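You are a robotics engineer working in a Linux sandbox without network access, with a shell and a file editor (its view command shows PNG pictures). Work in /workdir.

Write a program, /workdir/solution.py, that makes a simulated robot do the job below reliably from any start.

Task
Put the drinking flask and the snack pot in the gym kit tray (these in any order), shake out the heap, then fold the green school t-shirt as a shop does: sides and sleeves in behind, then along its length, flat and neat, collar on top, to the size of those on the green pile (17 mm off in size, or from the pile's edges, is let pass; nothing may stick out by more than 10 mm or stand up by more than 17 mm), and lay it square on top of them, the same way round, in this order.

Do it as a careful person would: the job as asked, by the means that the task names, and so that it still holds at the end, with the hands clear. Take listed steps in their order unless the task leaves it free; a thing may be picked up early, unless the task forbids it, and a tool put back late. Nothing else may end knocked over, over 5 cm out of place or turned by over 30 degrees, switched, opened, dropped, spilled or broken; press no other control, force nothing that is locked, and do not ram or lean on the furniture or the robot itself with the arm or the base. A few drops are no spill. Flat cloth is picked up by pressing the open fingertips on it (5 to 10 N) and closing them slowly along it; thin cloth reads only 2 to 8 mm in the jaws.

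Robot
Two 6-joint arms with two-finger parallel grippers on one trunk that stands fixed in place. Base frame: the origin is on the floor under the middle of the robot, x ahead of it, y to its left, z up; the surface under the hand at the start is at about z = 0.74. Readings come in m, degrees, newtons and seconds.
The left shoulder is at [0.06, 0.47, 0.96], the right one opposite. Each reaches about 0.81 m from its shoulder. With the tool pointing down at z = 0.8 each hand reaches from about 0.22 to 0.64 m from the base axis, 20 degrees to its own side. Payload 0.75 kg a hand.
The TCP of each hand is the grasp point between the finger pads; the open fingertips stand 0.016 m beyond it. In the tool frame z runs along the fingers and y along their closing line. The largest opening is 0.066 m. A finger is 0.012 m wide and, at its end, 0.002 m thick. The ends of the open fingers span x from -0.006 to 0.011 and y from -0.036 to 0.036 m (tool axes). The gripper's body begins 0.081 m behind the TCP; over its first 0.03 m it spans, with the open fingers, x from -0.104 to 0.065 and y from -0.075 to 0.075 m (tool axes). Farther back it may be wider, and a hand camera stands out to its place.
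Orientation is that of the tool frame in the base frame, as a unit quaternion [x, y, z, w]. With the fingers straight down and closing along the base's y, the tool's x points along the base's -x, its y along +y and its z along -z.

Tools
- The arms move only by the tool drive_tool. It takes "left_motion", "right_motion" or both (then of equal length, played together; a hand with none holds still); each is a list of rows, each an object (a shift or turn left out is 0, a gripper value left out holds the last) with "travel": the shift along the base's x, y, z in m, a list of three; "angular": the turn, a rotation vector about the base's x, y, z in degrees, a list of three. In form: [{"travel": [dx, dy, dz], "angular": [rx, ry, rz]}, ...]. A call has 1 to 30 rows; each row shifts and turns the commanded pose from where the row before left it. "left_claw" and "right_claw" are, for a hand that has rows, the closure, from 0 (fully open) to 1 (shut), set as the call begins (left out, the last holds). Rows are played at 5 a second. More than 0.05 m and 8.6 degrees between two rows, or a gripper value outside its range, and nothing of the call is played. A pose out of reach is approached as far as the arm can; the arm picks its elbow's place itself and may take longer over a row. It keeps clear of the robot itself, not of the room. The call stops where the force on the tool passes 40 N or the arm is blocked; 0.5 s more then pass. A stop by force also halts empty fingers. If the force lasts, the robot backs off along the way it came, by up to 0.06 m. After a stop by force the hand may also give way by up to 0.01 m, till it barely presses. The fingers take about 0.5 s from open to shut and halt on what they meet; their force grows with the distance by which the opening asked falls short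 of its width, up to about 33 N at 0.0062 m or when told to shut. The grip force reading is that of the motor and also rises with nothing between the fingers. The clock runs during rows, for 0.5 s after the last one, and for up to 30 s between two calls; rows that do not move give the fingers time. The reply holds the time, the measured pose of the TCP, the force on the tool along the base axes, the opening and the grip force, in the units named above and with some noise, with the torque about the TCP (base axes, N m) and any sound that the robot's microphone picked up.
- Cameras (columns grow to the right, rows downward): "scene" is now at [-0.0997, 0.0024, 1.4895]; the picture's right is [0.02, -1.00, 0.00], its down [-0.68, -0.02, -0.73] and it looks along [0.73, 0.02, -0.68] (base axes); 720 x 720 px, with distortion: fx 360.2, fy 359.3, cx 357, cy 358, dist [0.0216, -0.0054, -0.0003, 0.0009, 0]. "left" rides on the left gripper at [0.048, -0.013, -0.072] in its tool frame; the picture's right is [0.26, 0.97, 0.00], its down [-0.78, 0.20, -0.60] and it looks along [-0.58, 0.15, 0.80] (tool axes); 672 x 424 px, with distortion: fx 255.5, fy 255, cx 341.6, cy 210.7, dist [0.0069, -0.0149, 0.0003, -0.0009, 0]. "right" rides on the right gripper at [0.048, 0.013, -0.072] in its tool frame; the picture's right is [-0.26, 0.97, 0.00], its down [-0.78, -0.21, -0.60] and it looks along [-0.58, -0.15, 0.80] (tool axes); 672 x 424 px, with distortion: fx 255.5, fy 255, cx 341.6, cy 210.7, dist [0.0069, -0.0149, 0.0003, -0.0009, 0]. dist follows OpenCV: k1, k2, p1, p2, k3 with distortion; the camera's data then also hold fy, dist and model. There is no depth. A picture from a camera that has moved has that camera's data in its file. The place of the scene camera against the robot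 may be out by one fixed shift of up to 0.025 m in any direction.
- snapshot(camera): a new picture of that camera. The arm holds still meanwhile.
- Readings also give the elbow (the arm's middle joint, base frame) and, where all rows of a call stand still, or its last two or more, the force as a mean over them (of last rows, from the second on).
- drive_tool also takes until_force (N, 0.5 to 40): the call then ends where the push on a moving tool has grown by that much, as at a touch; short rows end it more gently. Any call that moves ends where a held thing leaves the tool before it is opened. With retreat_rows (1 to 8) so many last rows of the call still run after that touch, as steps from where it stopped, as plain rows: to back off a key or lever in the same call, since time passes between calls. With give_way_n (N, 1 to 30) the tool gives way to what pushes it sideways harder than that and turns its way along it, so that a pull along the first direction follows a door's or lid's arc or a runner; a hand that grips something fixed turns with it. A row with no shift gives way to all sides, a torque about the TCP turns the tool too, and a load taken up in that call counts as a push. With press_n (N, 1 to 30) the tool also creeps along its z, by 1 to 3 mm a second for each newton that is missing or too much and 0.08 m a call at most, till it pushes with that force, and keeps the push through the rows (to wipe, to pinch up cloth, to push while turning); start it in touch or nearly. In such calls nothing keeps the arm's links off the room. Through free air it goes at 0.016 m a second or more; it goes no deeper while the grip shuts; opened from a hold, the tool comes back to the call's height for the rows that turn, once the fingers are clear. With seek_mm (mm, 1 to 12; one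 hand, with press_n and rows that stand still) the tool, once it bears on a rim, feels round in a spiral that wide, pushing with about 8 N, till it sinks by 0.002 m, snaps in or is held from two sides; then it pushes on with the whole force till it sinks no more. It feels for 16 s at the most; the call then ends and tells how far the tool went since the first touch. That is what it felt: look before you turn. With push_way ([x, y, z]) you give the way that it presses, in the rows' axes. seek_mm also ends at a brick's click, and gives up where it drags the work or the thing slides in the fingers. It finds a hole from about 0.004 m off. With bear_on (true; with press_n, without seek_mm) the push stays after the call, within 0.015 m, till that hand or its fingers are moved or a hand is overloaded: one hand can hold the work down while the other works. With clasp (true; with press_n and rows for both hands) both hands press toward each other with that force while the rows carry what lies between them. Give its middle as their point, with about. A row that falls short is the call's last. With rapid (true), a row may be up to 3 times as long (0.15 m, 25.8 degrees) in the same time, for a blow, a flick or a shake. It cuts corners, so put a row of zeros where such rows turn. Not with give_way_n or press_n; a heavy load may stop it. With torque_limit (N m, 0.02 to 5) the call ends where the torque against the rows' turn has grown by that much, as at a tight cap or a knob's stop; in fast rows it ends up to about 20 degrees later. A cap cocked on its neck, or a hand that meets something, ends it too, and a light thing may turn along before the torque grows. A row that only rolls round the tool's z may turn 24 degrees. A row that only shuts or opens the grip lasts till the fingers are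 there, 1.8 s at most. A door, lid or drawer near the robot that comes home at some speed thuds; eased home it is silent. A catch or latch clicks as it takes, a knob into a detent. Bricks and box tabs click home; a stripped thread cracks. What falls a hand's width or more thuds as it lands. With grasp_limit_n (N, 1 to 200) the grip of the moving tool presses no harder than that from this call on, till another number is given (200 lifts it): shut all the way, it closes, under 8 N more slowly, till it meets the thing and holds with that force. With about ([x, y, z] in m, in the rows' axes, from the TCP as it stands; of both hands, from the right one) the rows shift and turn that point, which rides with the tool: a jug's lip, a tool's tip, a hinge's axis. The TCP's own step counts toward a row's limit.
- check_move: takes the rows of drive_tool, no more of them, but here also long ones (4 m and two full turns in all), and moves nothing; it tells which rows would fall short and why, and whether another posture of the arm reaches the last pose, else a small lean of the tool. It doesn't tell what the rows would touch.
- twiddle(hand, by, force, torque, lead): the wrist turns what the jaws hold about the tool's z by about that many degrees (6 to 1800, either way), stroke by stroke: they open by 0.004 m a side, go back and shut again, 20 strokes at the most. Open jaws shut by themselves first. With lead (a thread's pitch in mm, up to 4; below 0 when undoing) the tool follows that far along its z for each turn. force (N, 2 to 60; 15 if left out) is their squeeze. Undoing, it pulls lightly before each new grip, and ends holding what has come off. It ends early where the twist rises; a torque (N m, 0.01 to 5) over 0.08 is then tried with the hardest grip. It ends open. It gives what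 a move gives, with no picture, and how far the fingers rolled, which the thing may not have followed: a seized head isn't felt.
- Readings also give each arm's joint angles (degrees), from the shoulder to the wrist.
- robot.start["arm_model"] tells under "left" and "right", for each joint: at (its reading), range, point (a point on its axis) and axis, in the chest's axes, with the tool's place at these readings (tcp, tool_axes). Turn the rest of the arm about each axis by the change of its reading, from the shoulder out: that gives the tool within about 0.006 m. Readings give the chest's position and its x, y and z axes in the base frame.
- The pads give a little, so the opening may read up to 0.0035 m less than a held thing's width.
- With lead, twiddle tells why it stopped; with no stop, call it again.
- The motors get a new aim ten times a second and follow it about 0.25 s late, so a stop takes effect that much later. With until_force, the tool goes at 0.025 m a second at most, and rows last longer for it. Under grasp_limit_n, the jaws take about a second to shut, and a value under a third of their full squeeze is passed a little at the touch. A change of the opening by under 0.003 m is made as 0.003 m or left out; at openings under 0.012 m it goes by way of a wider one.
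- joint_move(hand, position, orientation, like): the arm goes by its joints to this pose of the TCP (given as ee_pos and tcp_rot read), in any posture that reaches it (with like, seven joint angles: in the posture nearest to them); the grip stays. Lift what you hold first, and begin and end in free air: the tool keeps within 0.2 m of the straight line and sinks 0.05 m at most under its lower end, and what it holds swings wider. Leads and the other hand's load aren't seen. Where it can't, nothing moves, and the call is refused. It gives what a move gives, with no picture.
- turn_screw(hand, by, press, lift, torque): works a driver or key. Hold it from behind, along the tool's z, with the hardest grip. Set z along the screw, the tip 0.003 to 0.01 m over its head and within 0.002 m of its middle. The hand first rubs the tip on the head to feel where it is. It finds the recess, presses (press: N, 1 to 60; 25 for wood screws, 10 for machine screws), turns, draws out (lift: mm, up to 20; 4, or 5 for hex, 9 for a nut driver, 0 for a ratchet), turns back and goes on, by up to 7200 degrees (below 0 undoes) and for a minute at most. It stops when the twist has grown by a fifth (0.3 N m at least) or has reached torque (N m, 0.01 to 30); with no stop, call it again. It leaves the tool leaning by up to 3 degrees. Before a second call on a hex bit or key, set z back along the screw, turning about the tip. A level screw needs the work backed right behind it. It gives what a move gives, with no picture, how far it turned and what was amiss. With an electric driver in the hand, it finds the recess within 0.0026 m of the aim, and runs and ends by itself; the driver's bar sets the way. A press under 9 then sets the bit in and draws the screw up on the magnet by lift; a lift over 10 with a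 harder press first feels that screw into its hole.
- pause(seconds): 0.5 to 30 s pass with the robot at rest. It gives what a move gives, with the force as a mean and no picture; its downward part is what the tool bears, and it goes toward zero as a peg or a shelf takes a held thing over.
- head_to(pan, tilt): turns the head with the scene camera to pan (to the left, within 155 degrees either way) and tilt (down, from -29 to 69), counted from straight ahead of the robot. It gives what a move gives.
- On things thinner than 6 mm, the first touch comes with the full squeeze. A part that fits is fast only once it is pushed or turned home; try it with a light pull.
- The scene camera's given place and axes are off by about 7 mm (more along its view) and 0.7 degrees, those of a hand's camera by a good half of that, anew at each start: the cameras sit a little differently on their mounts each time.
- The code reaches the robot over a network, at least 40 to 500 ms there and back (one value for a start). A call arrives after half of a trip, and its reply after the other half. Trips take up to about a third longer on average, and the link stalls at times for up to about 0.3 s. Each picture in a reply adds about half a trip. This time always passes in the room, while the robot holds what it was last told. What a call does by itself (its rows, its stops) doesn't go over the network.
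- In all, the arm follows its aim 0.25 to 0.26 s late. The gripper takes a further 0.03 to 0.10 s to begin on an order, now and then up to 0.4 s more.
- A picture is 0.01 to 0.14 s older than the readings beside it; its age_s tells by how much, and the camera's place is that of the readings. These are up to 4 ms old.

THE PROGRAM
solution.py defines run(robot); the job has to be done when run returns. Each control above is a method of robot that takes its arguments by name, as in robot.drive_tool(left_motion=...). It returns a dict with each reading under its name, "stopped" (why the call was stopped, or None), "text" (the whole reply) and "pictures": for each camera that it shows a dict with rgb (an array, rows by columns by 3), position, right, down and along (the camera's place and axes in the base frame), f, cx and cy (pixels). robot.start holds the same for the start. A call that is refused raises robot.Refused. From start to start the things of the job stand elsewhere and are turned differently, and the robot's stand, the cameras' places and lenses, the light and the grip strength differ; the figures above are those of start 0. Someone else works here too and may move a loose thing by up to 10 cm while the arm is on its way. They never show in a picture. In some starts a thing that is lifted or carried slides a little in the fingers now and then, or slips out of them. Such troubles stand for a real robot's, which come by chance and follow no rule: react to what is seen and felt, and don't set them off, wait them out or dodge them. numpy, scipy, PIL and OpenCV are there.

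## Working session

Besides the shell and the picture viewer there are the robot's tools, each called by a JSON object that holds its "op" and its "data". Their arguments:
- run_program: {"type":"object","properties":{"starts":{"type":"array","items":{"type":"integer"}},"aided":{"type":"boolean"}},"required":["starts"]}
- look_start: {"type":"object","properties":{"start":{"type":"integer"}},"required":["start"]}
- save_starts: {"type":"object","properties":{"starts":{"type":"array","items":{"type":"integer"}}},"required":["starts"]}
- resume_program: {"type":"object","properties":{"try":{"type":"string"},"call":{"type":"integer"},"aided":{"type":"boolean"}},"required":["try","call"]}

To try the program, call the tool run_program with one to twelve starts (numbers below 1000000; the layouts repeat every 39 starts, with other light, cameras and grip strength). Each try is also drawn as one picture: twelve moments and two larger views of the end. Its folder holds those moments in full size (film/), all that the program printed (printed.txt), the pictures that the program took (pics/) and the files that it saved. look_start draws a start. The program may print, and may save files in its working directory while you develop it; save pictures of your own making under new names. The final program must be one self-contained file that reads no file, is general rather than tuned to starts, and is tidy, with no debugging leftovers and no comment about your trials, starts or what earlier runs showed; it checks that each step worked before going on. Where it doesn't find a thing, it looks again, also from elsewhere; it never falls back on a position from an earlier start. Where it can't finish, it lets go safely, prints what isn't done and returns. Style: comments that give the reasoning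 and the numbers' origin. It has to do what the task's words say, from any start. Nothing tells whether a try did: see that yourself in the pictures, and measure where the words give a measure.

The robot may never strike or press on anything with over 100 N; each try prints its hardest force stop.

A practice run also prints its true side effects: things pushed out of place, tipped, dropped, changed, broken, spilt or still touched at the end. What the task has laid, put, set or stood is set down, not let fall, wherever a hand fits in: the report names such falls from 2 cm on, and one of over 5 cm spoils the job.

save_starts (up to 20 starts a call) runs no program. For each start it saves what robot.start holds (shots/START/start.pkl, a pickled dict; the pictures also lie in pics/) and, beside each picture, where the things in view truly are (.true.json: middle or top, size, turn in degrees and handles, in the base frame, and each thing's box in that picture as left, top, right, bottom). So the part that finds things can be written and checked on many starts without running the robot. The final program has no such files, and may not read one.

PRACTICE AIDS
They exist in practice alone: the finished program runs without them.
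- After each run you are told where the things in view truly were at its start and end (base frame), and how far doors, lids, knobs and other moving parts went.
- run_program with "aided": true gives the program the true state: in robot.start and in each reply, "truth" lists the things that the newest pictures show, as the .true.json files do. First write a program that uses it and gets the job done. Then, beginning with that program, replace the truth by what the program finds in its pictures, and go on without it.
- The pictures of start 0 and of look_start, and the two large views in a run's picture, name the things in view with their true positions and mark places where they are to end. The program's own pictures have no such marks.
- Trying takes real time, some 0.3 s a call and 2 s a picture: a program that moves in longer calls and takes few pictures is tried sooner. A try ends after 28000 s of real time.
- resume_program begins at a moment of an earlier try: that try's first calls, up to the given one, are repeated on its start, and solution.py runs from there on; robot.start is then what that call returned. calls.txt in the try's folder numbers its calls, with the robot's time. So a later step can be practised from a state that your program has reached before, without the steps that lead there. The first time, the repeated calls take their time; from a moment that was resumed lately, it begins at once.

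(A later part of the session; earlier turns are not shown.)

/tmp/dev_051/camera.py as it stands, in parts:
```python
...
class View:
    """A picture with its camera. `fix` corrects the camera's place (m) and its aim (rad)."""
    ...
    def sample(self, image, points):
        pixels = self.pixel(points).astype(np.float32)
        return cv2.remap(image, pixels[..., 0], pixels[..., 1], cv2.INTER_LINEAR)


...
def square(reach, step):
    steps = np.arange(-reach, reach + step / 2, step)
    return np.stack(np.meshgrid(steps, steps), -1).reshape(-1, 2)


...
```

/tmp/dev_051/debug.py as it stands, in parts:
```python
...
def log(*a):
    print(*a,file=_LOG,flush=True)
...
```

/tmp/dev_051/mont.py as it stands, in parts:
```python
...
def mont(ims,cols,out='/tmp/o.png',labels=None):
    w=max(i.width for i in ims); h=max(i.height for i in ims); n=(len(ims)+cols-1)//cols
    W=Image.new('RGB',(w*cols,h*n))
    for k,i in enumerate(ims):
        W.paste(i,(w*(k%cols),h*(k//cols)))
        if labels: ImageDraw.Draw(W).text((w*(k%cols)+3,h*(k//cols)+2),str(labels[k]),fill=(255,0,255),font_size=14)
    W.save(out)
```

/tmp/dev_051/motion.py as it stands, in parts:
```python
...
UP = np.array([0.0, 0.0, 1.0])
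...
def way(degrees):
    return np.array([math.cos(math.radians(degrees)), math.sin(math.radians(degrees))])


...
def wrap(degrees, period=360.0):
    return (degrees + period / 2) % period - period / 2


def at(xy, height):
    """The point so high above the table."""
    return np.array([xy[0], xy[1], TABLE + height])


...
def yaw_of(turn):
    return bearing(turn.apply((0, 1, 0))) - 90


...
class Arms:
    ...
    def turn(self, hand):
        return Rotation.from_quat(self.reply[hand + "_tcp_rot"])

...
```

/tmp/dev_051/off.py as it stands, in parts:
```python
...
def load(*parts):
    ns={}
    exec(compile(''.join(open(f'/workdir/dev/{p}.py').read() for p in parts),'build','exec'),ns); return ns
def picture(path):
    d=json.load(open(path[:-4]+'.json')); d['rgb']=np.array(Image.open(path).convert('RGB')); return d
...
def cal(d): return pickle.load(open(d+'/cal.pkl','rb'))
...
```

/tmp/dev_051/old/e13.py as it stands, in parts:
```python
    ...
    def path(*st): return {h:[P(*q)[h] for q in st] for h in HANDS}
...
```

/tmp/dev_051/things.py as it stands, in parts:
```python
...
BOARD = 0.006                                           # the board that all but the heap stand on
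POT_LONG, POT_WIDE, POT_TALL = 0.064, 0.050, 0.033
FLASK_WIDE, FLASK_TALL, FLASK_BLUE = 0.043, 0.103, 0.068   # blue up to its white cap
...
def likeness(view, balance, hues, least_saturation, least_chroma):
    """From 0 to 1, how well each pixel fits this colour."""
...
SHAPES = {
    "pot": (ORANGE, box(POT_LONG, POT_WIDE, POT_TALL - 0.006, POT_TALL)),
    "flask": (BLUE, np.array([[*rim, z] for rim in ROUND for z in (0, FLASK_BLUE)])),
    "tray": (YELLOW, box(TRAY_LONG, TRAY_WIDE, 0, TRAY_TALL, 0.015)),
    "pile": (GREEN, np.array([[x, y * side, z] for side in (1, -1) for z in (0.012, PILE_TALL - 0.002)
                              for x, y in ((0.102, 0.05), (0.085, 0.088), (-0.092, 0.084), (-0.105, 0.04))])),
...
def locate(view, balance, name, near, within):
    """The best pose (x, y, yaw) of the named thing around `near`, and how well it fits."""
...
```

```bash
cd /workdir/runs; cut -c1-260 052_start34/log.txt; echo; grep -n '' 052_start64/log.txt | sed -n 1,60p | cut -c1-200
```

```text
[   5|  4.4] calibrate    L [0.289 0.368 0.769] e=[-1 -2  9] l=15 F=[2 0 3] w=65.9 R [ 0.282 -0.099  0.768] e=[2 1 8] l=14 F=[1 2 3] w=65.9
  pic 003_scene.png [[0.536, 0.146, 0.741], [0.464, 0.137, 0.741], [0.408, 0.239, 0.741], [0.512, 0.064, 0.741]] [0.373, 0.163, 0.745] open 0.21 top 0.851
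[  13|  8.0] calibrate    L [0.555 0.383 0.765] e=[-5  3  5] l=15 F=[ 2 -1  2] w=65.9 R [ 0.471 -0.12   0.765] e=[1 0 5] l=15 F=[2 0 2] w=65.9
  pic 005_scene.png [[0.536, 0.146, 0.741], [0.464, 0.137, 0.741], [0.408, 0.239, 0.741], [0.512, 0.064, 0.741]] [0.373, 0.163, 0.745] open 0.21 top 0.851
  pic 006_right.png
[  21| 11.8] park         L [0.33  0.402 0.963] e=[0 2 3] l=1 F=[ 7 -2  2] w=65.9 R [ 0.328 -0.416  0.958] e=[-2  4 -2] l=0 F=[6 2 1] w=65.9
  pic 008_scene.png [[0.536, 0.146, 0.741], [0.464, 0.137, 0.741], [0.408, 0.239, 0.741], [0.512, 0.064, 0.741]] [0.373, 0.163, 0.745] open 0.21 top 0.851
  locate tray [ 0.606 -0.346  2.167] q=0.82 err [-2.  3.]
  locate pot [ 0.553 -0.223  0.931] q=0.86 err [-6. -0.]
  locate flask [ 0.648 -0.222  1.823] q=0.44 err [ 1. -1.]
[  26| 14.5] take         R [ 0.5   -0.224  0.889] e=[-5  0 -1] l=22 F=[-7 -5  1] w=65.9
  pic 010_scene.png [[0.536, 0.146, 0.741], [0.464, 0.137, 0.741], [0.408, 0.239, 0.741], [0.512, 0.064, 0.741]] [0.373, 0.163, 0.745] open 0.21 top 0.851
  locate pot [ 0.553 -0.223  0.627] q=0.87 err [-6. -0.]
  locate tray [ 0.607 -0.346  2.372] q=0.54 err [-1.  3.]
[  31| 16.7] take         R [ 0.541 -0.225  0.797] e=[-7 -2  0] l=22 F=[-9 -5  3] w=65.9
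  pic 012_right.png
[  36| 18.6] take         R [ 0.561 -0.238  0.755] e=[-5 -3  0] l=22 F=[-9 -4  4] w=65.9
[  40| 20.5] grip         R [ 0.563 -0.236  0.756] e=[-4 -1  1] l=22 F=[-4 -1  4] w=32.9
[  43| 22.1] stow         R [ 0.528 -0.239  0.893] e=[ -4  -3 -14] l=21 F=[ 1  1 -6] w=65.9
[  47| 24.6] park         L [0.328 0.4   0.962] e=[-2  0  2] l=1 F=[-1  0 -3] w=65.9 R [ 0.331 -0.417  0.964] e=[1 3 4] l=0 F=[8 1 0] w=65.9
  pic 018_scene.png [[0.536, 0.146, 0.741], [0.464, 0.137, 0.741], [0.408, 0.239, 0.741], [0.512, 0.064, 0.741]] [0.373, 0.163, 0.745] open 0.21 top 0.851
  locate tray [ 0.606 -0.346  2.18 ] q=0.82 err [-2.  3.]
  locate pot [  0.554  -0.213 -37.468] q=0.21 err [-16.  18.]
  locate flask [ 0.648 -0.223  1.763] q=0.34 err [ 1. -2.]
[  53| 27.6] take         R [ 0.512 -0.188  0.889] e=[-3 -4 -1] l=22 F=[-9 -7 -1] w=65.9
  pic 020_scene.png [[0.536, 0.146, 0.741], [0.464, 0.137, 0.741], [0.408, 0.239, 0.741], [0.512, 0.064, 0.741]] [0.373, 0.163, 0.745] open 0.21 top 0.851
  locate pot [  0.567  -0.22  -37.187] q=0.22 err [-3. 11.]
  locate tray [ 0.609 -0.347  1.948] q=0.62 err [1. 2.]
[  57| 29.2] take         R [ 0.527 -0.194  0.888] e=[-1 -4 -2] l=23 F=[-10  -8  -2] w=65.9
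  pic 022_scene.png [[0.536, 0.146, 0.741], [0.464, 0.137, 0.741], [0.408, 0.239, 0.741], [0.512, 0.064, 0.741]] [0.373, 0.163, 0.745] open 0.21 top 0.851
  locate pot [  0.554  -0.213 -37.433] q=0.22 err [-16.  18.]
  locate tray [ 0.608 -0.347  1.994] q=0.63 err [0. 2.]
[  61| 30.8] take         R [ 0.515 -0.186  0.881] e=[ 0 -2 -9] l=22 F=[ 9  8 -1] w=65.9
  pic 024_scene.png [[0.536, 0.146, 0.741], [0.464, 0.137, 0.741], [0.408, 0.239, 0.741], [0.512, 0.064, 0.741]] [0.373, 0.163, 0.745] open 0.21 top 0.851
  locate pot [  0.567  -0.219 -37.122] q=0.22 err [-3. 12.]
  locate tray [ 0.609 -0.347  1.974] q=0.62 err [1. 2.]
[  65| 32.5] take         R [ 0.525 -0.195  0.885] e=[-3 -5 -5] l=23 F=[-7 -6 -1] w=65.9
  pic 026_scene.png [[0.536, 0.146, 0.741], [0.464, 0.137, 0.741], [0.408, 0.239, 0.741], [0.512, 0.064, 0.741]] [0.373, 0.163, 0.745] open 0.21 top 0.851
  locate pot [  0.567  -0.22  -37.22 ] q=0.22 err [-3. 11.]
  locate tray [ 0.608 -0.347  2.023] q=0.62 err [0. 2.]
[  70| 34.7] take         R [ 0.557 -0.21   0.797] e=[-5 -2  0] l=22 F=[-10  -7   2] w=65.9
  pic 028_right.png
[  74| 36.9] take         R [ 0.572 -0.207  0.795] e=[0 0 0] l=24 F=[8 6 2] w=65.9 stopped in row 4 (right hand): the force on the tool passed its limit at 40 N (the readings are from after the stop); the commanded pose is now the measured one
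[  76| 38.2] stow         R [ 0.545 -0.189  0.891] e=[  0   0 -16] l=24 F=[ 1  2 -6] w=65.9
[  80| 40.8] park         L [0.328 0.4   0.963] e=[-2  0  3] l=1 F=[-1  0  0] w=65.9 R [ 0.333 -0.415  0.965] e=[3 5 5] l=1 F=[7 2 0] w=65.9
  pic 033_scene.png [[0.536, 0.146, 0.741], [0.464, 0.137, 0.741], [0.408, 0.239, 0.741], [0.512, 0.064, 0.741]] [0.373, 0.163, 0.745] open 0.21 top 0.851
  locate tray [ 0.606 -0.346  2.107] q=0.83 err [-3.  3.]
  locate pot [  0.568  -0.212 -37.617] q=0.22 err [-15.  17.]
  locate flask [ 0.683 -0.23   1.932] q=0.34 err [36. -9.]
[  87| 43.9] take         R [ 0.523 -0.183  0.891] e=[-7  0  1] l=22 F=[-9 -7 -1] w=65.9
  pic 035_scene.png [[0.536, 0.146, 0.741], [0.464, 0.137, 0.741], [0.408, 0.239, 0.741], [0.512, 0.064, 0.741]] [0.373, 0.163, 0.745] open 0.21 top 0.851
  locate pot [  0.568  -0.212 -37.604] q=0.23 err [-15.  17.]
  locate tray [ 0.609 -0.347  1.528] q=0.68 err [-0.  2.]
[  92| 46.1] take         R [ 0.563 -0.206  0.799] e=[-3  0  2] l=22 F=[-10  -8   2] w=65.9
  pic 037_right.png
[  95| 48.1] take         R [ 0.574 -0.213  0.761] e=[-4  1  5] l=21 F=[-11  -6   3] w=65.9
[  99| 50.0] grip         R [ 0.575 -0.213  0.758] e=[-3  1  3] l=21 F=[-8 -4  2] w=0.0
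[ 102| 51.6] stow         R [ 0.55  -0.194  0.895] e=[ -1   1 -12] l=22 F=[ 2  2 -6] w=65.9
[ 105| 54.1] park         L [0.328 0.4   0.963] e=[-2  0  3] l=1 F=[-1  0  1] w=65.9 R [ 0.333 -0.42   0.97 ] e=[ 3  0 10] l=1 F=[7 1 1] w=65.9
  pic 043_scene.png [[0.536, 0.146, 0.741], [0.464, 0.137, 0.741], [0.408, 0.239, 0.741], [0.512, 0.064, 0.741]] [0.373, 0.163, 0.745] open 0.21 top 0.851
  locate tray [ 0.605 -0.346  2.026] q=0.83 err [-4.  3.]
  locate pot [  0.607  -0.216 -42.805] q=0.19 err [-2. 12.]
  locate flask [ 0.642 -0.218  4.931] q=0.30 err [-23.   4.]
[ 111| 57.4] take         R [ 0.571 -0.179  0.895] e=[0 4 5] l=22 F=[-14 -11  -1] w=65.9
  pic 045_scene.png [[0.536, 0.146, 0.741], [0.464, 0.137, 0.741], [0.408, 0.239, 0.741], [0.512, 0.064, 0.741]] [0.373, 0.163, 0.745] open 0.21 top 0.851
  locate pot [  0.596  -0.211 -44.218] q=0.19 err [-13.  17.]
  locate tray [ 0.608 -0.347  1.487] q=0.76 err [-1.  2.]
[ 114| 59.0] take         R [ 0.562 -0.174  0.886] e=[ 1  4 -4] l=22 F=[12  9  1] w=65.9
  pic 047_scene.png [[0.536, 0.146, 0.741], [0.464, 0.137, 0.741], [0.408, 0.239, 0.741], [0.512, 0.064, 0.741]] [0.373, 0.163, 0.745] open 0.21 top 0.851
  locate pot [  0.596  -0.211 -44.376] q=0.18 err [-13.  17.]
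  locate tray [ 0.608 -0.347  1.413] q=0.75 err [-1.  2.]
[ 119| 61.3] take         R [ 0.585 -0.205  0.803] e=[-2  2  6] l=22 F=[ 0 -1  4] w=65.9
  pic 049_right.png
[ 123| 63.2] take         R [ 0.601 -0.212  0.76 ] e=[-3  3  5] l=22 F=[-14  -9   3] w=65.9
[ 128| 65.1] grip         R [ 0.603 -0.213  0.758] e=[-1  2  3] l=22 F=[-9 -6  2] w=0.0
[ 132| 66.6] stow         R [ 0.58  -0.191  0.893] e=[ -2   2 -14] l=22 F=[ 2  1 -5] w=65.9
[ 136| 69.4] park         L [0.327 0.4   0.963] e=[-3  0  3] l=1 F=[-2  1 -2] w=65.9 R [ 0.336 -0.415  0.967] e=[6 5 7] l=1 F=[8 2 1] w=65.9
  pic 055_scene.png [[0.536, 0.146, 0.741], [0.464, 0.137, 0.741], [0.408, 0.239, 0.741], [0.512, 0.064, 0.741]] [0.373, 0.163, 0.745] open 0.21 top 0.851
  locate tray [ 0.606 -0.346  1.977] q=0.82 err [-3.  3.]
  locate pot [  0.62   -0.21  -40.751] q=0.18 err [-18.  17.]
  locate flask [ 0.231 -0.32   0.   ] q=0.00 err [-514. -411.]
  pic 056_right.png
  locate flask [ 0.616 -0.13  -6.286] q=0.06 err [-129. -221.]
[ 145| 73.2] find         L [0.329 0.398 0.968] e=[-1 -2  8] l=1 F=[1 0 4] w=65.9 R [ 0.495 -0.276  0.918] e=[-5  4  8] l=9 F=[-8 -4  0] w=65.9
  pic 058_scene.png [[0.536, 0.146, 0.741], [0.464, 0.137, 0.741], [0.408, 0.239, 0.741], [0.512, 0.064, 0.741]] [0.373, 0.163, 0.745] open 0.21 top 0.851
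  locate flask [ 0.231 -0.32   0.   ] q=0.00 err [-514. -411.]
  pic 059_right.png
  locate flask [ 0.615 -0.42  15.956] q=0.14 err [-130. -511.]
[ 152| 76.4] find         L [0.329 0.399 0.968] e=[-1 -1  8] l=1 F=[1 0 4] w=65.9 R [ 0.33  -0.415  0.969] e=[0 5 9] l=10 F=[6 1 1] w=65.9
  pic 061_scene.png [[0.536, 0.146, 0.741], [0.464, 0.137, 0.741], [0.408, 0.239, 0.741], [0.512, 0.064, 0.741]] [0.373, 0.163, 0.745] open 0.21 top 0.851
  locate flask [ 0.231 -0.32   0.   ] q=0.00 err [-514. -411.]
  pic 062_right.png
  locate flask [ 0.58  -0.014 12.944] q=0.03 err [-165. -105.]
[ 160| 80.0] find         L [0.331 0.399 0.968] e=[ 1 -1  8] l=1 F=[2 1 4] w=65.9 R [ 0.46  -0.152  0.943] e=[ 0 -2  3] l=9 F=[-8 -7 -2] w=65.9
  pic 064_scene.png [[0.536, 0.146, 0.741], [0.464, 0.137, 0.741], [0.408, 0.239, 0.741], [0.512, 0.064, 0.741]] [0.373, 0.163, 0.745] open 0.21 top 0.851
  locate flask [ 0.231 -0.32   0.   ] q=0.00 err [-514. -411.]
  pic 065_right.png
  locate flask [ 0.604 -0.314  4.475] q=0.23 err [-141. -405.]
[ 169| 83.7] park         L [0.329 0.4   0.966] e=[-1  0  6] l=1 F=[2 0 1] w=65.9 R [ 0.332 -0.415  0.966] e=[2 5 6] l=1 F=[7 1 1] w=65.9

1:[   6|  4.5] calibrate    L [0.289 0.369 0.771] e=[-1 -1 11] l=14 F=[3 0 3] w=65.9 R [ 0.28  -0.101  0.766] e=[ 0 -1  6] l=14 F=[2 3 3] w=65.9
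2:  pic 003_scene.png [[0.384, 0.155, 0.741], [0.456, 0.163, 0.741], [0.512, 0.061, 0.741], [0.408, 0.236, 0.741]] [0.547, 0.137, 0.745] open 0.2 top 0.851
3:[  14|  8.1] calibrate    L [0.559 0.377 0.769] e=[-1 -3  9] l=15 F=[3 0 2] w=65.9 R [ 0.469 -0.122  0.764] e=[-1 -2  4] l=14 F=[3 2 3] w=65.9
4:  pic 005_scene.png [[0.384, 0.155, 0.741], [0.456, 0.163, 0.741], [0.512, 0.061, 0.741], [0.408, 0.236, 0.741]] [0.547, 0.137, 0.745] open 0.2 top 0.851
5:  pic 006_right.png
6:[  23| 12.0] park         L [0.33  0.4   0.966] e=[0 0 6] l=1 F=[8 0 2] w=65.9 R [ 0.329 -0.418  0.963] e=[-1  2  3] l=0 F=[8 2 2] w=65.9
7:  pic 008_scene.png [[0.384, 0.155, 0.741], [0.456, 0.163, 0.741], [0.512, 0.061, 0.741], [0.408, 0.236, 0.741]] [0.547, 0.137, 0.745] open 0.2 top 0.851
8:  locate tray [ 0.613 -0.355  0.989] q=0.62 err [-7.  3.]
9:  locate pot [  0.512  -0.239 -88.985] q=0.22 err [-60.  -8.]
10:  pic 009_right.png
11:  locate pot [ 0.723 -0.324 72.746] q=0.08 err [151. -93.]
12:[  32| 15.6] find         L [0.33  0.398 0.971] e=[ 0 -2 11] l=1 F=[ 2 -1  4] w=65.9 R [ 0.493 -0.282  0.909] e=[-7 -2 -1] l=10 F=[-10  -5  -1] w=65.9
13:  pic 011_scene.png [[0.384, 0.155, 0.741], [0.456, 0.163, 0.741], [0.512, 0.061, 0.741], [0.408, 0.236, 0.741]] [0.547, 0.137, 0.745] open 0.2 top 0.851
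14:  locate pot [  0.512  -0.236 -89.043] q=0.19 err [-60.  -5.]
15:  pic 012_right.png
16:  locate pot [ 0.573 -0.229  4.445] q=0.80 err [1. 2.]
17:  locate tray [ 0.613 -0.355  0.954] q=0.57 err [-7.  3.]
18:  locate tray [ 0.631 -0.352  4.781] q=0.59 err [11.  6.]
19:  locate flask [ 0.66  -0.229  5.592] q=0.55 err [0. 1.]
20:[  40| 18.7] take         R [ 0.504 -0.231  0.895] e=[-3  2  5] l=22 F=[2 0 4] w=65.9
21:  pic 014_scene.png [[0.384, 0.155, 0.741], [0.456, 0.163, 0.741], [0.512, 0.061, 0.741], [0.408, 0.236, 0.741]] [0.547, 0.137, 0.745] open 0.2 top 0.851
22:  locate pot [  0.525  -0.245 -69.467] q=0.14 err [-47. -14.]
23:  pic 015_right.png
24:  locate pot [ 0.576 -0.226  4.014] q=0.75 err [4. 5.]
25:  locate tray [  0.594  -0.368 -18.245] q=0.23 err [-26. -10.]
26:  locate tray [ 0.635 -0.353  5.131] q=0.52 err [15.  5.]
27:  locate tray [  0.594  -0.368 -18.245] q=0.23 err [-26. -10.]
28:  pic 016_right.png
29:  locate tray [ 0.635 -0.353  5.137] q=0.52 err [15.  5.]
30:  locate tray [  0.594  -0.368 -18.245] q=0.23 err [-26. -10.]
31:  locate tray [ 0.635 -0.353  5.137] q=0.52 err [15.  5.]
32:[  49| 22.2] take         R [ 0.521 -0.232  0.888] e=[-6 -3 -2] l=22 F=[-10  -5  -1] w=65.9
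33:  pic 018_scene.png [[0.384, 0.155, 0.741], [0.456, 0.163, 0.741], [0.512, 0.061, 0.741], [0.408, 0.236, 0.741]] [0.547, 0.137, 0.745] open 0.2 top 0.851
34:  locate pot [  0.525  -0.246 -69.008] q=0.18 err [-47. -15.]
35:  pic 019_right.png
36:  locate pot [ 0.576 -0.228  2.86 ] q=0.71 err [4. 3.]
37:  locate tray [  0.568  -0.368 -75.137] q=0.22 err [-52. -10.]
38:  locate tray [ 0.634 -0.354  4.825] q=0.50 err [14.  4.]
39:  locate tray [  0.568  -0.368 -75.137] q=0.22 err [-52. -10.]
40:  pic 020_right.png
41:  locate tray [ 0.634 -0.354  4.619] q=0.50 err [14.  4.]
42:  locate tray [  0.568  -0.368 -75.137] q=0.22 err [-52. -10.]
43:  locate tray [ 0.634 -0.354  4.619] q=0.50 err [14.  4.]
44:[  60| 26.3] take         R [ 0.564 -0.229  0.795] e=[-8 -4 -2] l=22 F=[-10  -5   3] w=65.9
45:  pic 022_right.png
46:[  64| 28.3] take         R [ 0.582 -0.213  0.752] e=[-7 -2 -3] l=22 F=[-10  -6   3] w=65.9
47:[  69| 30.3] grip         R [ 0.583 -0.212  0.753] e=[-6 -2 -3] l=22 F=[-9 -6  2] w=46.9
48:[  71| 31.7] lost         R [ 0.578 -0.216  0.809] e=[ -6  -3 -18] l=21 F=[ 6  4 -6] w=46.9
49:[  75| 34.0] lost         R [ 0.61  -0.356  0.814] e=[ -3  -2 -13] l=21 F=[14  3 -4] w=46.9
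50:  pic 029_scene.png [[0.384, 0.155, 0.741], [0.456, 0.163, 0.741], [0.512, 0.061, 0.741], [0.408, 0.236, 0.741]] [0.547, 0.137, 0.745] open 0.2 top 0.851
51:  locate tray [ 0.611 -0.355  0.916] q=0.50 err [-9.  3.]
52:[  81| 35.9] lost         R [ 0.587 -0.354  0.816] e=[ -3  -1 -11] l=21 F=[13  4 -4] w=46.9
53:  pic 031_scene.png [[0.384, 0.155, 0.741], [0.456, 0.163, 0.741], [0.512, 0.061, 0.741], [0.408, 0.236, 0.741]] [0.547, 0.137, 0.745] open 0.2 top 0.851
54:  locate tray [ 0.611 -0.355  0.917] q=0.45 err [-9.  3.]
55:[  86| 38.1] lost         R [ 0.589 -0.354  0.783] e=[-1 -1  4] l=22 F=[-1  0  6] w=46.9
56:[  92| 40.5] press        R [ 0.589 -0.354  0.783] e=[-1 -1  4] l=23 F=[-2 -1  6] w=46.9
57:[  94| 42.1] grip         R [ 0.589 -0.353  0.782] e=[-2  0  1] l=22 F=[2 1 2] w=62.9
58:[  97| 43.7] stow         R [ 0.55  -0.358  0.893] e=[ -8  -4 -14] l=21 F=[ 0  0 -6] w=62.9
59:[  98| 45.1] take         R [ 0.629 -0.24   0.886] e=[-4  0 -4] l=22 F=[-14  -6  -1] w=65.9
60:  pic 038_scene.png [[0.384, 0.155, 0.741], [0.456, 0.163, 0.741], [0.512, 0.061, 0.741], [0.408, 0.236, 0.741]] [0.547, 0.137, 0.745] open 0.2 top 0.851
```

```bash
cd /tmp/t; cat > st.py <<'E'
import sys; sys.path.insert(0,'/workdir/dev')
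from off import *
ims=[];L=[]
for s,f in ((34,'006_right'),(34,'012_right'),(34,'028_right'),(64,'006_right'),(64,'022_right'),(64,'019_right')):
    ims.append(Image.open(f'/workdir/runs/052_start{s}/pics/{f}.png').convert('RGB')); L.append(f'{s} {f}')
mont(ims,3,'/tmp/p.png',L)
E
python3 st.py; python3 - <<'E'
import pickle
for s in (34,64): 
    c=pickle.load(open(f'/workdir/runs/052_start{s}/cal.pkl','rb')) if s==64 else None
    print(c)
import os; print(os.listdir('/workdir/runs/052_start34'))
print(pickle.load(open('/workdir/runs/052_start34/cal.pkl','rb')))
E
```

```text
None
(array([-0.00518956, -0.01044401,  0.0116782 , -0.00503662, -0.00139896,
        0.00987285]), {'left': array([ 0.00085257, -0.0010455 ,  0.        ]), 'right': array([-0.00052869,  0.00169439,  0.        ])}, array([254., 254., 254.]), array([212., 225., 234.]), np.float64(0.0025000000000000022))
['log.txt', 'film', 'calls.txt', 'cal.pkl', 'solution.py', 'pics.pkl', 'printed.txt', 'pics', 'film.png', 'states.pkl']
(array([-0.00230397,  0.0029254 , -0.00976187,  0.00088919,  0.00956072,
        0.00267661]), {'left': array([ 0.00095909, -0.00252169,  0.        ]), 'right': array([-0.0008131 ,  0.00231731,  0.        ])}, array([182., 197., 210.]), array([201.5, 255. , 255. ]), np.float64(0.001749999999999998))
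```

View /tmp/p.png

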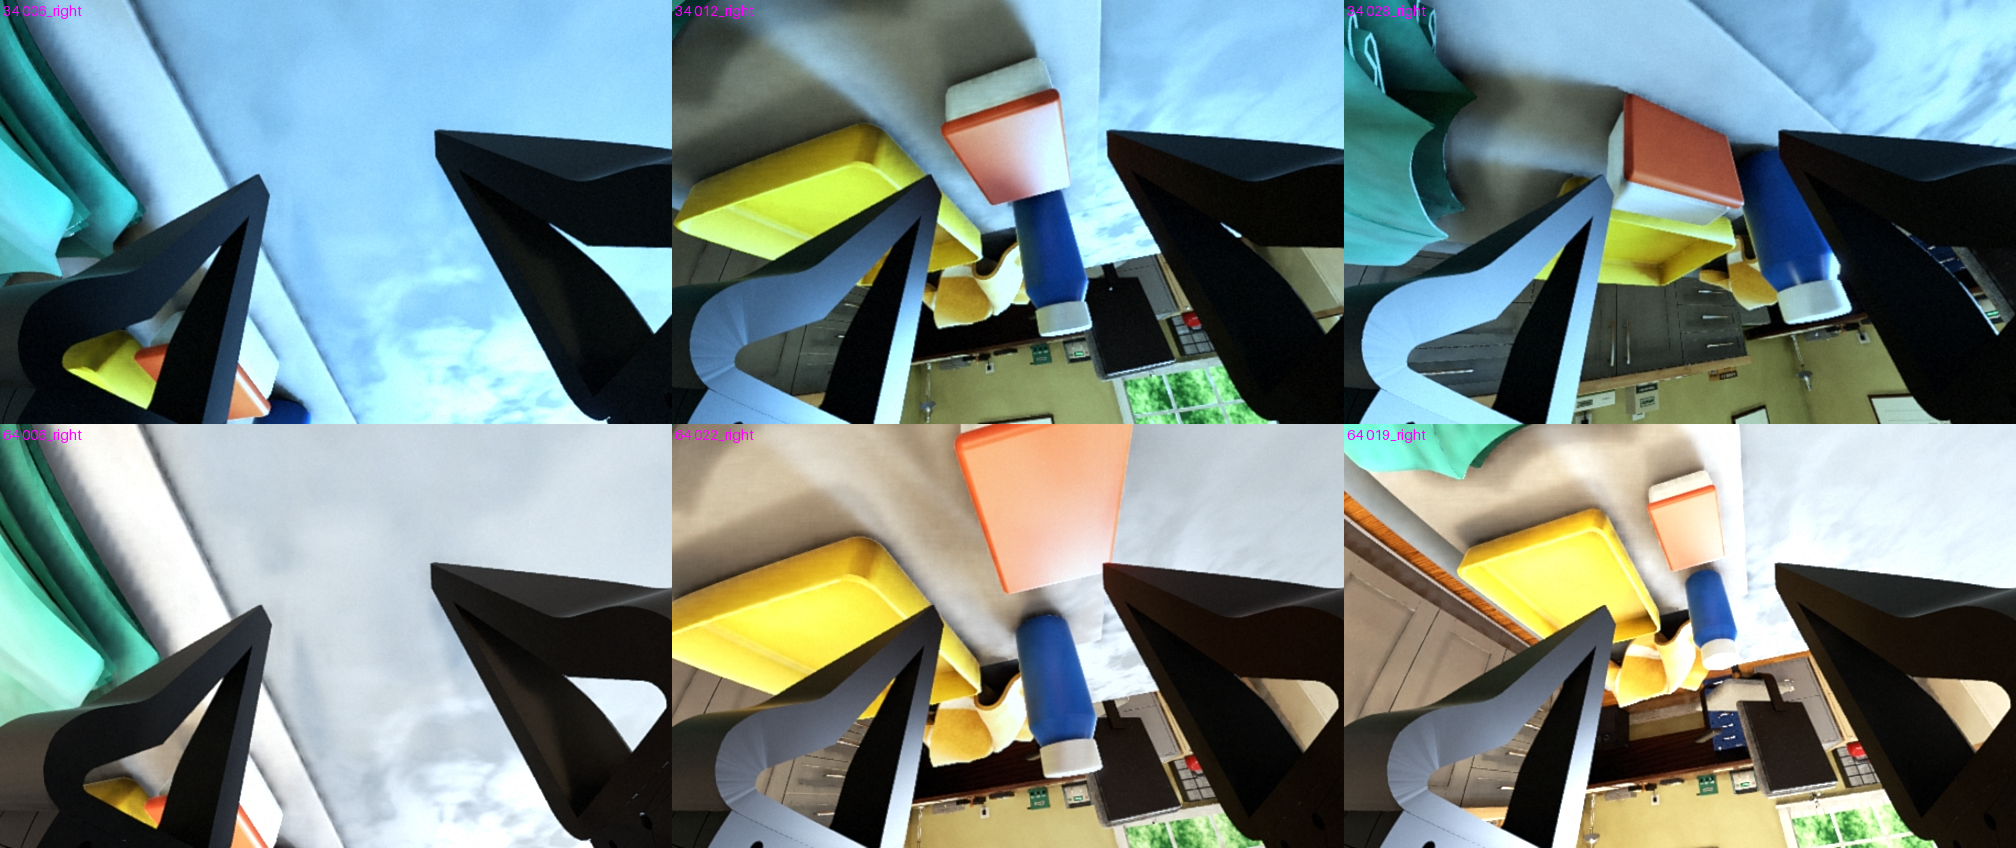

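```bash
cd /workdir/runs; python3 - <<'E'
import pickle
for p in pickle.load(open('052_start64/pics.pkl','rb'))[:16]:
    print(p['file'],round(p['reply']['clock'],1),[(t['name'][-5:],t['centre'],t['yaw']) for t in p['truth'] if t['name'] in('snack pot','drinking flask')])
E
cat 052_start64/printed.txt | head; python3 - <<'E'
# how often and when things were moved by someone else
import pickle,glob,numpy as np
for d in sorted(glob.glob('/workdir/runs/05[12]_*')+glob.glob('/workdir/runs/04[0-9]_*')+glob.glob('/workdir/runs/03[0-9]_*')):
    try: P=pickle.load(open(d+'/pics.pkl','rb'))
    except Exception: continue
    last={}
    for p in P:
        for t in p['truth'] or []:
            n=t['name']
            if n in('snack pot','drinking flask','gym kit tray','pile board'):
                c=np.array(t['centre'])
                if n in last and np.linalg.norm(c-last[n][0])>0.02 and (c[1]>-0.29 and c[2]<last[n][0][2]+0.003 or n in('gym kit tray','pile board')): print(d[-11:],n,last[n][0],last[n][1],'->',c,p['file'],round(p['reply']['clock'],1),t['yaw'])
                last[n]=(c,p['file'])
E
```

```text
003_scene.png 4.5 [('flask', [0.66, -0.23, 0.797], -89.0), ('k pot', [0.572, -0.231, 0.762], -89.0)]
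005_scene.png 8.1 [('flask', [0.66, -0.23, 0.797], -89.0), ('k pot', [0.572, -0.231, 0.762], -89.0)]
006_right.png 8.1 [('flask', [0.66, -0.23, 0.797], -89.0), ('k pot', [0.572, -0.231, 0.762], -89.0)]
008_scene.png 12.0 [('flask', [0.66, -0.23, 0.797], -89.0), ('k pot', [0.572, -0.231, 0.762], -89.0)]
009_right.png 12.0 [('flask', [0.66, -0.23, 0.797], -89.0), ('k pot', [0.572, -0.231, 0.762], -89.0)]
011_scene.png 15.6 [('flask', [0.66, -0.23, 0.797], -89.0), ('k pot', [0.572, -0.231, 0.762], -89.0)]
012_right.png 15.6 [('flask', [0.66, -0.23, 0.797], -89.0), ('k pot', [0.572, -0.231, 0.762], -89.0)]
014_scene.png 18.7 [('flask', [0.66, -0.23, 0.797], -89.0), ('k pot', [0.572, -0.231, 0.762], -89.0)]
015_right.png 18.7 [('flask', [0.66, -0.23, 0.797], -89.0), ('k pot', [0.572, -0.231, 0.762], -89.0)]
016_right.png 18.7 [('flask', [0.66, -0.23, 0.797], -89.0), ('k pot', [0.572, -0.231, 0.762], -89.0)]
018_scene.png 22.2 [('flask', [0.66, -0.23, 0.797], -89.0), ('k pot', [0.572, -0.231, 0.762], -89.0)]
019_right.png 22.2 [('flask', [0.66, -0.23, 0.797], -89.0), ('k pot', [0.572, -0.231, 0.762], -89.0)]
020_right.png 22.2 [('flask', [0.66, -0.23, 0.797], -89.0), ('k pot', [0.572, -0.231, 0.762], -89.0)]
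022_right.png 26.3 [('flask', [0.66, -0.23, 0.797], -89.0), ('k pot', [0.545, -0.217, 0.762], -91.0)]
029_scene.png 34.0 [('flask', [0.66, -0.23, 0.797], -89.0), ('k pot', [0.572, -0.36, 0.825], -92.0)]
031_scene.png 35.9 [('flask', [0.66, -0.23, 0.797], -89.0), ('k pot', [0.549, -0.357, 0.826], -96.0)]
The fold has failed: the length is not folded neatly.
Stopped, as the length is not folded neatly. Not done: shake out the shirt, fold it and lay it on the pile; push the pile back to its place.
044_start17 snack pot [ 0.579 -0.25   0.771] 022_right.png -> [ 0.597 -0.256  0.762] 027_scene.png 32.9 149.0
044_start17 snack pot [ 0.607 -0.254  0.762] 045_right.png -> [ 0.623 -0.267  0.762] 051_scene.png 61.0 170.0
051_start24 snack pot [ 0.568 -0.236  0.762] 010_scene.png -> [ 0.538 -0.241  0.762] 012_right.png 15.3 -89.0
052_start34 snack pot [ 0.583 -0.229  0.771] 037_right.png -> [ 0.609 -0.228  0.771] 043_scene.png 54.1 -90.0
052_start34 drinking flask [ 0.665 -0.222  0.797] 049_right.png -> [0.745 0.091 0.762] 055_scene.png 69.4 93.0
052_start34 snack pot [ 0.609 -0.228  0.771] 049_right.png -> [ 0.638 -0.227  0.771] 055_scene.png 69.4 -88.0
052_start64 snack pot [ 0.572 -0.231  0.762] 020_right.png -> [ 0.545 -0.217  0.762] 022_right.png 26.3 -91.0
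```

```bash
cd /tmp/t; cat > close.py <<'E'
import sys,re,glob,os; sys.path.insert(0,'/workdir/dev')
from off import *
ns=load('motion','camera','things','bench'); ns['log']=lambda *a:0
globals().update({k:ns[k] for k in ns if not k.startswith('__')})
R={'pot':[],'flask':[]}
for d in sorted(glob.glob('/workdir/runs/05[12]_*')+glob.glob('/workdir/runs/04[4-6]_*')):
    try: c=cal(d); P={p['file']:p for p in pickle.load(open(d+'/pics.pkl','rb'))}
    except Exception: continue
    if len(c)<5: continue
    L=open(d+'/log.txt').read()
    for z,f in re.findall(r'\] take +R \[ ?[\d.-]+ +[\d.-]+ +([\d.]+) *\][^\n]*\n  pic (\d+_right.png)',L):
        z=float(z); name='pot' if z<0.815 else 'flask'
        r=P[f]['reply']; turn=Rotation.from_quat(r['right_tcp_rot']); tip=np.array(r['right_ee_pos'])+c[1]['right']+turn.apply(UP)*0.016
        t=[t for t in P[f]['truth'] if t['name']==('snack pot' if name=='pot' else 'drinking flask')]
        if not t: continue
        t=t[0]; T=np.array(t['centre'][:2])
        v=View(picture(f'{d}/pics/{f}'),np.r_[c[1]['right']-turn.apply((0,c[4],0)),0,0,0])
        top=POT_TALL if name=='pot' else FLASK_BLUE-0.02
        ground=at(T,BOARD+top)+np.c_[square(0.06,0.002),np.zeros(61*61)]
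        w=v.sample(likeness(v,c[3],*SHAPES[name][0]),ground[None])[0]; cen=(w@ground/max(w.sum(),1e-6))[:2]
        p,q=locate(v,c[3],name,T,0.05); yaw=yaw_of(turn); fr=lambda e:np.array([e@way(yaw),e@way(yaw+90)])*1000
        row=[*fr(cen-T),*fr(p[:2]-T),wrap(p[2]-t['yaw']-90,180) if name=='pot' else 0,q]
        R[name].append(row); print(d[-11:],name.ljust(5),np.round(row,2),'tipped' if t['centre'][2]>0.768 and name=='pot' else '')
for n in R: a=np.array(R[n]); print(n,np.round([np.median(a,0),a.std(0),a.min(0),a.max(0)],2))
E
python3 close.py | sort -k2,2 -s
```

```text
 [  3.66   6.43   5.59  12.87  26.78   0.99]]
 [  4.31   4.39   4.71   5.17   7.43   0.16]
 [  4.85   2.32   7.36   3.85   0.     0.12]
 [-12.42 -14.26 -13.74  -6.84  -9.12   0.29]
 [ -4.94  -2.32  -8.85 -13.79   0.     0.19]
 [ 16.56   7.34  37.72  10.67   0.     0.73]]
pot [[ -4.4    1.86   1.27   2.26   1.71   0.79]
flask [[  5.49   2.04   3.7    2.48   0.     0.56]
045_start12 flask [5.21 2.31 6.13 1.85 0.   0.73] 
045_start17 flask [-1.86  1.79 -8.42  3.76  0.    0.62] 
045_start40 flask [ 5.78  2.45 -0.88  3.67  0.    0.57] 
045_start42 flask [4.04 3.31 6.03 3.35 0.   0.52] 
045_start58 flask [-2.8   4.92 -2.87  4.77  0.    0.31] 
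046_start10 flask [ 6.19  0.64  5.4  -0.43  0.    0.61] 
046_start17 flask [-1.71  2.04 -8.85  4.01  0.    0.61] 
/046_start2 flask [7.26 2.29 9.04 1.38 0.   0.71] 
046_start37 flask [ 4.74  0.47  2.07 -0.86  0.    0.47] 
046_start40 flask [ 7.14  2.04 -0.5   3.7   0.    0.6 ] 
046_start42 flask [4.38 4.25 6.05 5.04 0.   0.52] 
046_start58 flask [-1.64  5.46 -2.56  6.41  0.    0.33] 
/046_start6 flask [ 0.38 -1.62 -1.11 -1.92  0.    0.58] 
051_start16 flask [11.72  0.68  3.75  0.71  0.    0.6 ] 
051_start23 flask [10.16  0.07  4.8  -1.3   0.    0.48] 
051_start24 flask [-3.86  0.51 -4.79 -1.53  0.    0.46] 
051_start25 flask [ 2.37  3.64 -0.14  2.54  0.    0.57] 
051_start26 flask [-4.94  0.61  3.65 -1.08  0.    0.45] 
051_start26 flask [ 4.510e+00  2.000e-02  3.772e+01 -1.379e+01  0.000e+00  1.900e-01] 
051_start27 flask [9.62 1.57 5.96 1.52 0.   0.55] 
051_start28 flask [-2.58  0.29 -4.22 -0.39  0.    0.54] 
051_start29 flask [11.58  2.17  8.73  2.93  0.    0.53] 
051_start40 flask [ 7.49  1.69 -0.38  3.29  0.    0.58] 
051_start64 flask [8.21 5.88 6.42 5.35 0.   0.46] 
/051_start7 flask [9.63 2.42 5.26 3.13 0.   0.66] 
/051_start9 flask [10.23 -1.67  8.63 -1.83  0.    0.62] 
052_start30 flask [ 6.    0.27  4.52 -0.76  0.    0.5 ] 
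052_start31 flask [7.08 2.46 3.5  3.28 0.   0.64] 
052_start32 flask [ 6.41  2.99 -0.83  2.41  0.    0.62] 
052_start36 flask [ 4.31  3.69 -1.92  3.78  0.    0.55] 
052_start38 flask [ 7.73 -2.06  5.22 -1.92  0.    0.61] 
052_start41 flask [9.26 0.37 4.59 0.34 0.   0.61] 
052_start45 flask [ 5.12 -1.63  3.56 -2.3   0.    0.58] 
052_start47 flask [2.32 2.7  2.84 2.83 0.   0.49] 
052_start48 flask [16.56 -2.32 10.3  -1.52  0.    0.69] 
052_start58 flask [-1.48  5.72 -2.56  6.57  0.    0.33] 
052_start58 flask [ 5.1   7.34  9.08 10.67  0.    0.33] 
052_start64 flask [7.11 5.31 6.18 5.07 0.   0.47] 
045_start12 pot   [-0.12  2.84  5.59  2.58  1.82  0.79] 
045_start17 pot   [-1.110e+01  2.410e+00 -1.031e+01  3.090e+00  1.000e-02  8.600e-01] 
045_start40 pot   [-6.26  2.15 -4.7   1.69 -5.61  0.9 ] 
045_start42 pot   [-3.17  4.57  1.47 11.4   5.33  0.85] 
045_start58 pot   [-1.44  5.78  4.47 12.71 10.35  0.73] 
046_start10 pot   [1.24 0.37 5.51 0.8  5.65 0.86] 
046_start17 pot   [-11.05   2.95 -10.28   3.42  -0.04   0.88] 
/046_start2 pot   [1.71 4.83 5.06 4.26 0.   0.96] 
046_start37 pot   [-8.14 -5.08 -0.42 -3.02 -4.16  0.67] 
046_start40 pot   [-6.14  2.   -4.17  1.84 -4.93  0.89] 
046_start42 pot   [-2.46  5.35  2.03 12.    5.27  0.85] 
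046_start58 pot   [-1.56  5.67  4.48 12.51 10.55  0.73] 
/046_start6 pot   [-7.92 -6.03 -2.07 -6.84 -3.89  0.64] 
051_start16 pot   [2.05 3.06 2.97 5.26 3.92 0.75] 
051_start23 pot   [-2.49 -1.7   1.87  0.09 -0.3   0.85] 
051_start24 pot   [-8.55 -1.94 -2.62 -1.37 -9.12  0.54] 
051_start25 pot   [-7.06  1.22 -1.61  5.64  4.15  0.86] 
051_start26 pot   [-12.1   -8.31  -2.85  -4.26   5.95   0.59] 
051_start27 pot   [-4.26 -2.68  1.29 -1.26 -1.43  0.76] 
051_start28 pot   [-6.02 -1.29 -3.13 -1.2   4.22  0.95] 
051_start29 pot   [0.68 5.93 2.93 6.13 0.28 0.92] 
051_start40 pot   [-5.54  2.3  -3.78  1.76 -4.52  0.9 ] 
051_start64 pot   [-4.55  0.19  1.11  6.67  3.14  0.79] 
/051_start7 pot   [-3.23  2.75 -0.5   1.93 -3.17  0.99] 
/051_start9 pot   [-0.76 -0.57  3.06 -0.86  2.23  0.9 ] 
052_start30 pot   [-5.8  -0.89 -0.13  0.13 -0.92  0.68] 
052_start31 pot   [-1.37  1.71  1.24  1.29 -5.57  0.97] 
052_start32 pot   [3.66 2.79 3.42 4.05 0.83 0.77] 
052_start34 pot   [-12.42 -14.26  -2.08  -3.29   4.16   0.55] 
052_start34 pot   [ -8.85   5.58 -10.4    9.49  22.17   0.42] tipped
052_start34 pot   [-10.79   6.11 -13.74  10.02  22.29   0.38] tipped
052_start34 pot   [-12.05   6.43  -5.75   9.03  26.78   0.29] tipped
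052_start36 pot   [-5.01  2.61 -2.75  5.21 -0.14  0.66] 
052_start38 pot   [-1.69 -3.15  4.29 -3.03 -2.44  0.79] 
052_start41 pot   [-1.72  0.9   2.48  1.77  1.59  0.92] 
052_start45 pot   [-4.17 -6.6   2.22 -6.26 -1.46  0.69] 
052_start47 pot   [-4.91  0.52  1.55  5.54  4.85  0.83] 
052_start48 pot   [ 3.32 -1.52  5.18 -0.32  2.97  0.9 ] 
052_start58 pot   [-2.42  5.88  3.64 12.87 10.6   0.71] 
052_start64 pot   [-5.34  0.31  1.52  3.85  2.09  0.6 ] 
```

```bash
cd /tmp/t; python3 - <<'E'
s=open('close.py').read()
s=s.replace("p,q=locate(v,c[3],name,T,0.05);","""W=w.reshape(61,61)>0.3; parts,n=ndimage.label(ndimage.binary_closing(W,iterations=2)); pts=ground[(parts==1+np.argmax(np.bincount(parts.ravel(),minlength=2)[1:])).ravel(),:2]; M=cv2.moments(cv2.convexHull((pts*1000).astype(np.float32))); p=np.array([M['m10']/M['m00']/1000,M['m01']/M['m00']/1000,t['yaw']+90]); q=M['m00']/100;""")
s="import numpy; numpy.set_printoptions(suppress=True)\n"+s
open('close2.py','w').write(s)
E
python3 close2.py | sort -k2,2 -s | grep -v '^04[45]'
```

```text
 [  3.66   6.43   4.29   9.38   0.    38.4 ]]
 [  4.31   4.39   4.35   4.32   0.     4.36]
 [16.56  7.34 19.71  7.46  0.   43.5 ]]
 [-12.42 -14.26 -12.31  -8.25   0.    21.1 ]
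 [-4.94 -2.32 -1.02 -3.77  0.   17.76]
 [ 4.85  2.32  4.89  2.73  0.    5.64]
pot [[ -4.4    1.86  -3.63   2.63   0.    29.51]
flask [[ 5.49  2.04 10.53  0.16  0.   34.47]
046_start10 flask [ 6.19  0.64 10.74  0.11  0.   33.5 ] 
046_start17 flask [-1.71  2.04  4.18  0.22  0.   41.1 ] 
/046_start2 flask [ 7.26  2.29 12.14  1.15  0.   31.94] 
046_start37 flask [ 4.74  0.47  9.49 -0.84  0.   32.74] 
046_start40 flask [ 7.14  2.04 12.16  0.03  0.   43.5 ] 
046_start42 flask [ 4.38  4.25  8.83  3.93  0.   31.28] 
046_start58 flask [-1.64  5.46  2.2   5.76  0.   28.2 ] 
/046_start6 flask [ 0.38 -1.62  4.88 -2.77  0.   31.52] 
051_start16 flask [11.72  0.68 15.66 -0.04  0.   43.24] 
051_start23 flask [10.16  0.07 14.33 -1.37  0.   36.34] 
051_start24 flask [-3.86  0.51  0.58 -0.99  0.   28.76] 
051_start25 flask [ 2.37  3.64  7.33  2.54  0.   35.1 ] 
051_start26 flask [-4.94  0.61 -1.02 -0.15  0.   27.4 ] 
051_start26 flask [ 4.51  0.02  8.93 -0.31  0.   17.76] 
051_start27 flask [ 9.62  1.57 14.35  0.15  0.   36.76] 
051_start28 flask [-2.58  0.29  2.85 -0.9   0.   33.84] 
051_start29 flask [11.58  2.17 17.17  0.17  0.   38.94] 
051_start40 flask [ 7.49  1.69 12.43 -0.09  0.   43.4 ] 
051_start64 flask [ 8.21  5.88 12.77  5.02  0.   35.54] 
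/051_start7 flask [ 9.63  2.42 15.16  1.61  0.   40.32] 
/051_start9 flask [10.23 -1.67 15.35 -3.22  0.   36.42] 
052_start30 flask [ 6.    0.27 10.93 -0.95  0.   32.92] 
052_start31 flask [ 7.08  2.46 12.43  0.35  0.   39.18] 
052_start32 flask [ 6.41  2.99 12.47  2.54  0.   41.76] 
052_start36 flask [ 4.31  3.69 10.2   3.    0.   40.4 ] 
052_start38 flask [ 7.73 -2.06 12.08 -3.77  0.   36.28] 
052_start41 flask [ 9.26  0.37 14.24 -1.5   0.   40.14] 
052_start45 flask [ 5.12 -1.63  9.73 -2.38  0.   31.56] 
052_start47 flask [ 2.32  2.7   7.34  2.2   0.   32.06] 
052_start48 flask [16.56 -2.32 19.71 -2.94  0.   41.14] 
052_start58 flask [-1.48  5.72  2.39  6.32  0.   28.92] 
052_start58 flask [ 5.1   7.34  8.07  7.46  0.   27.9 ] 
052_start64 flask [ 7.11  5.31 12.32  4.61  0.   33.58] 
046_start10 pot   [ 1.24  0.37  1.36  0.27  0.   29.66] 
046_start17 pot   [-11.05   2.95 -10.79   3.16   0.    36.5 ] 
/046_start2 pot   [ 1.71  4.83  2.07  4.94  0.   29.36] 
046_start37 pot   [-8.14 -5.08 -7.42 -3.31  0.   26.56] 
046_start40 pot   [-6.14  2.   -5.69  2.34  0.   35.28] 
046_start42 pot   [-2.46  5.35 -1.13  9.38  0.   32.86] 
046_start58 pot   [-1.56  5.67 -1.07  8.    0.   27.06] 
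/046_start6 pot   [-7.92 -6.03 -7.38 -5.5   0.   26.08] 
051_start16 pot   [ 2.05  3.06  2.59  3.7   0.   37.44] 
051_start23 pot   [-2.49 -1.7  -1.58 -0.41  0.   32.04] 
051_start24 pot   [-8.55 -1.94 -8.51 -1.76  0.   25.34] 
051_start25 pot   [-7.06  1.22 -5.2   3.69  0.   32.9 ] 
051_start26 pot   [-12.1   -8.31 -11.57  -7.21   0.    23.86] 
051_start27 pot   [-4.26 -2.68 -4.06 -1.96  0.   28.12] 
051_start28 pot   [-6.02 -1.29 -5.69 -1.2   0.   32.6 ] 
051_start29 pot   [ 0.68  5.93  1.97  6.88  0.   34.9 ] 
051_start40 pot   [-5.54  2.3  -4.83  2.91  0.   36.4 ] 
051_start64 pot   [-4.55  0.19 -4.06  2.26  0.   27.78] 
/051_start7 pot   [-3.23  2.75 -3.05  2.98  0.   33.06] 
/051_start9 pot   [-0.76 -0.57 -0.19 -0.13  0.   32.1 ] 
052_start30 pot   [-5.8  -0.89 -5.11 -0.27  0.   28.64] 
052_start31 pot   [-1.37  1.71 -0.96  1.94  0.   32.74] 
052_start32 pot   [ 3.66  2.79  4.23  2.73  0.   38.4 ] 
052_start34 pot   [-12.42 -14.26 -12.31  -8.25   0.    21.1 ] 
052_start34 pot   [-8.85  5.58 -7.64  5.79  0.   27.42] tipped
052_start34 pot   [-10.79   6.11  -9.58   6.54   0.    26.82] tipped
052_start34 pot   [-12.05   6.43 -10.88   6.71   0.    24.64] tipped
052_start36 pot   [-5.01  2.61 -3.86  3.84  0.   36.48] 
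052_start38 pot   [-1.69 -3.15 -1.24 -3.04  0.   28.28] 
052_start41 pot   [-1.72  0.9  -0.21  1.86  0.   32.16] 
052_start45 pot   [-4.17 -6.6  -3.75 -5.45  0.   26.5 ] 
052_start47 pot   [-4.91  0.52 -3.5   2.89  0.   29.06] 
052_start48 pot   [ 3.32 -1.52  4.29 -0.75  0.   36.42] 
052_start58 pot   [-2.42  5.88 -1.88  8.34  0.   26.86] 
052_start64 pot   [-5.34  0.31 -1.41  2.44  0.   26.66] 
```

```bash
cd /tmp/t; cat > endv.py <<'E'
"""endv.py RUN starts: the last right-hand picture of each"""
import sys,glob; sys.path.insert(0,'/workdir/dev')
from off import *
ims=[];L=[]
for s in sys.argv[2].split(','):
    f=sorted(glob.glob('/workdir/runs/%03d_start%s/pics/*_%s.png'%(int(sys.argv[1]),s,sys.argv[3] if len(sys.argv)>3 else 'right')))[-1]
    im=Image.open(f).convert('RGB'); ims.append(im.crop((170,0,560,300)).resize((650,500)) if len(sys.argv)<4 else im); L.append(s)
mont(ims,3,'/tmp/p.png',L)
E
python3 endv.py 52 31,36,47,38,45,48 left
```

```text
(no output)
```

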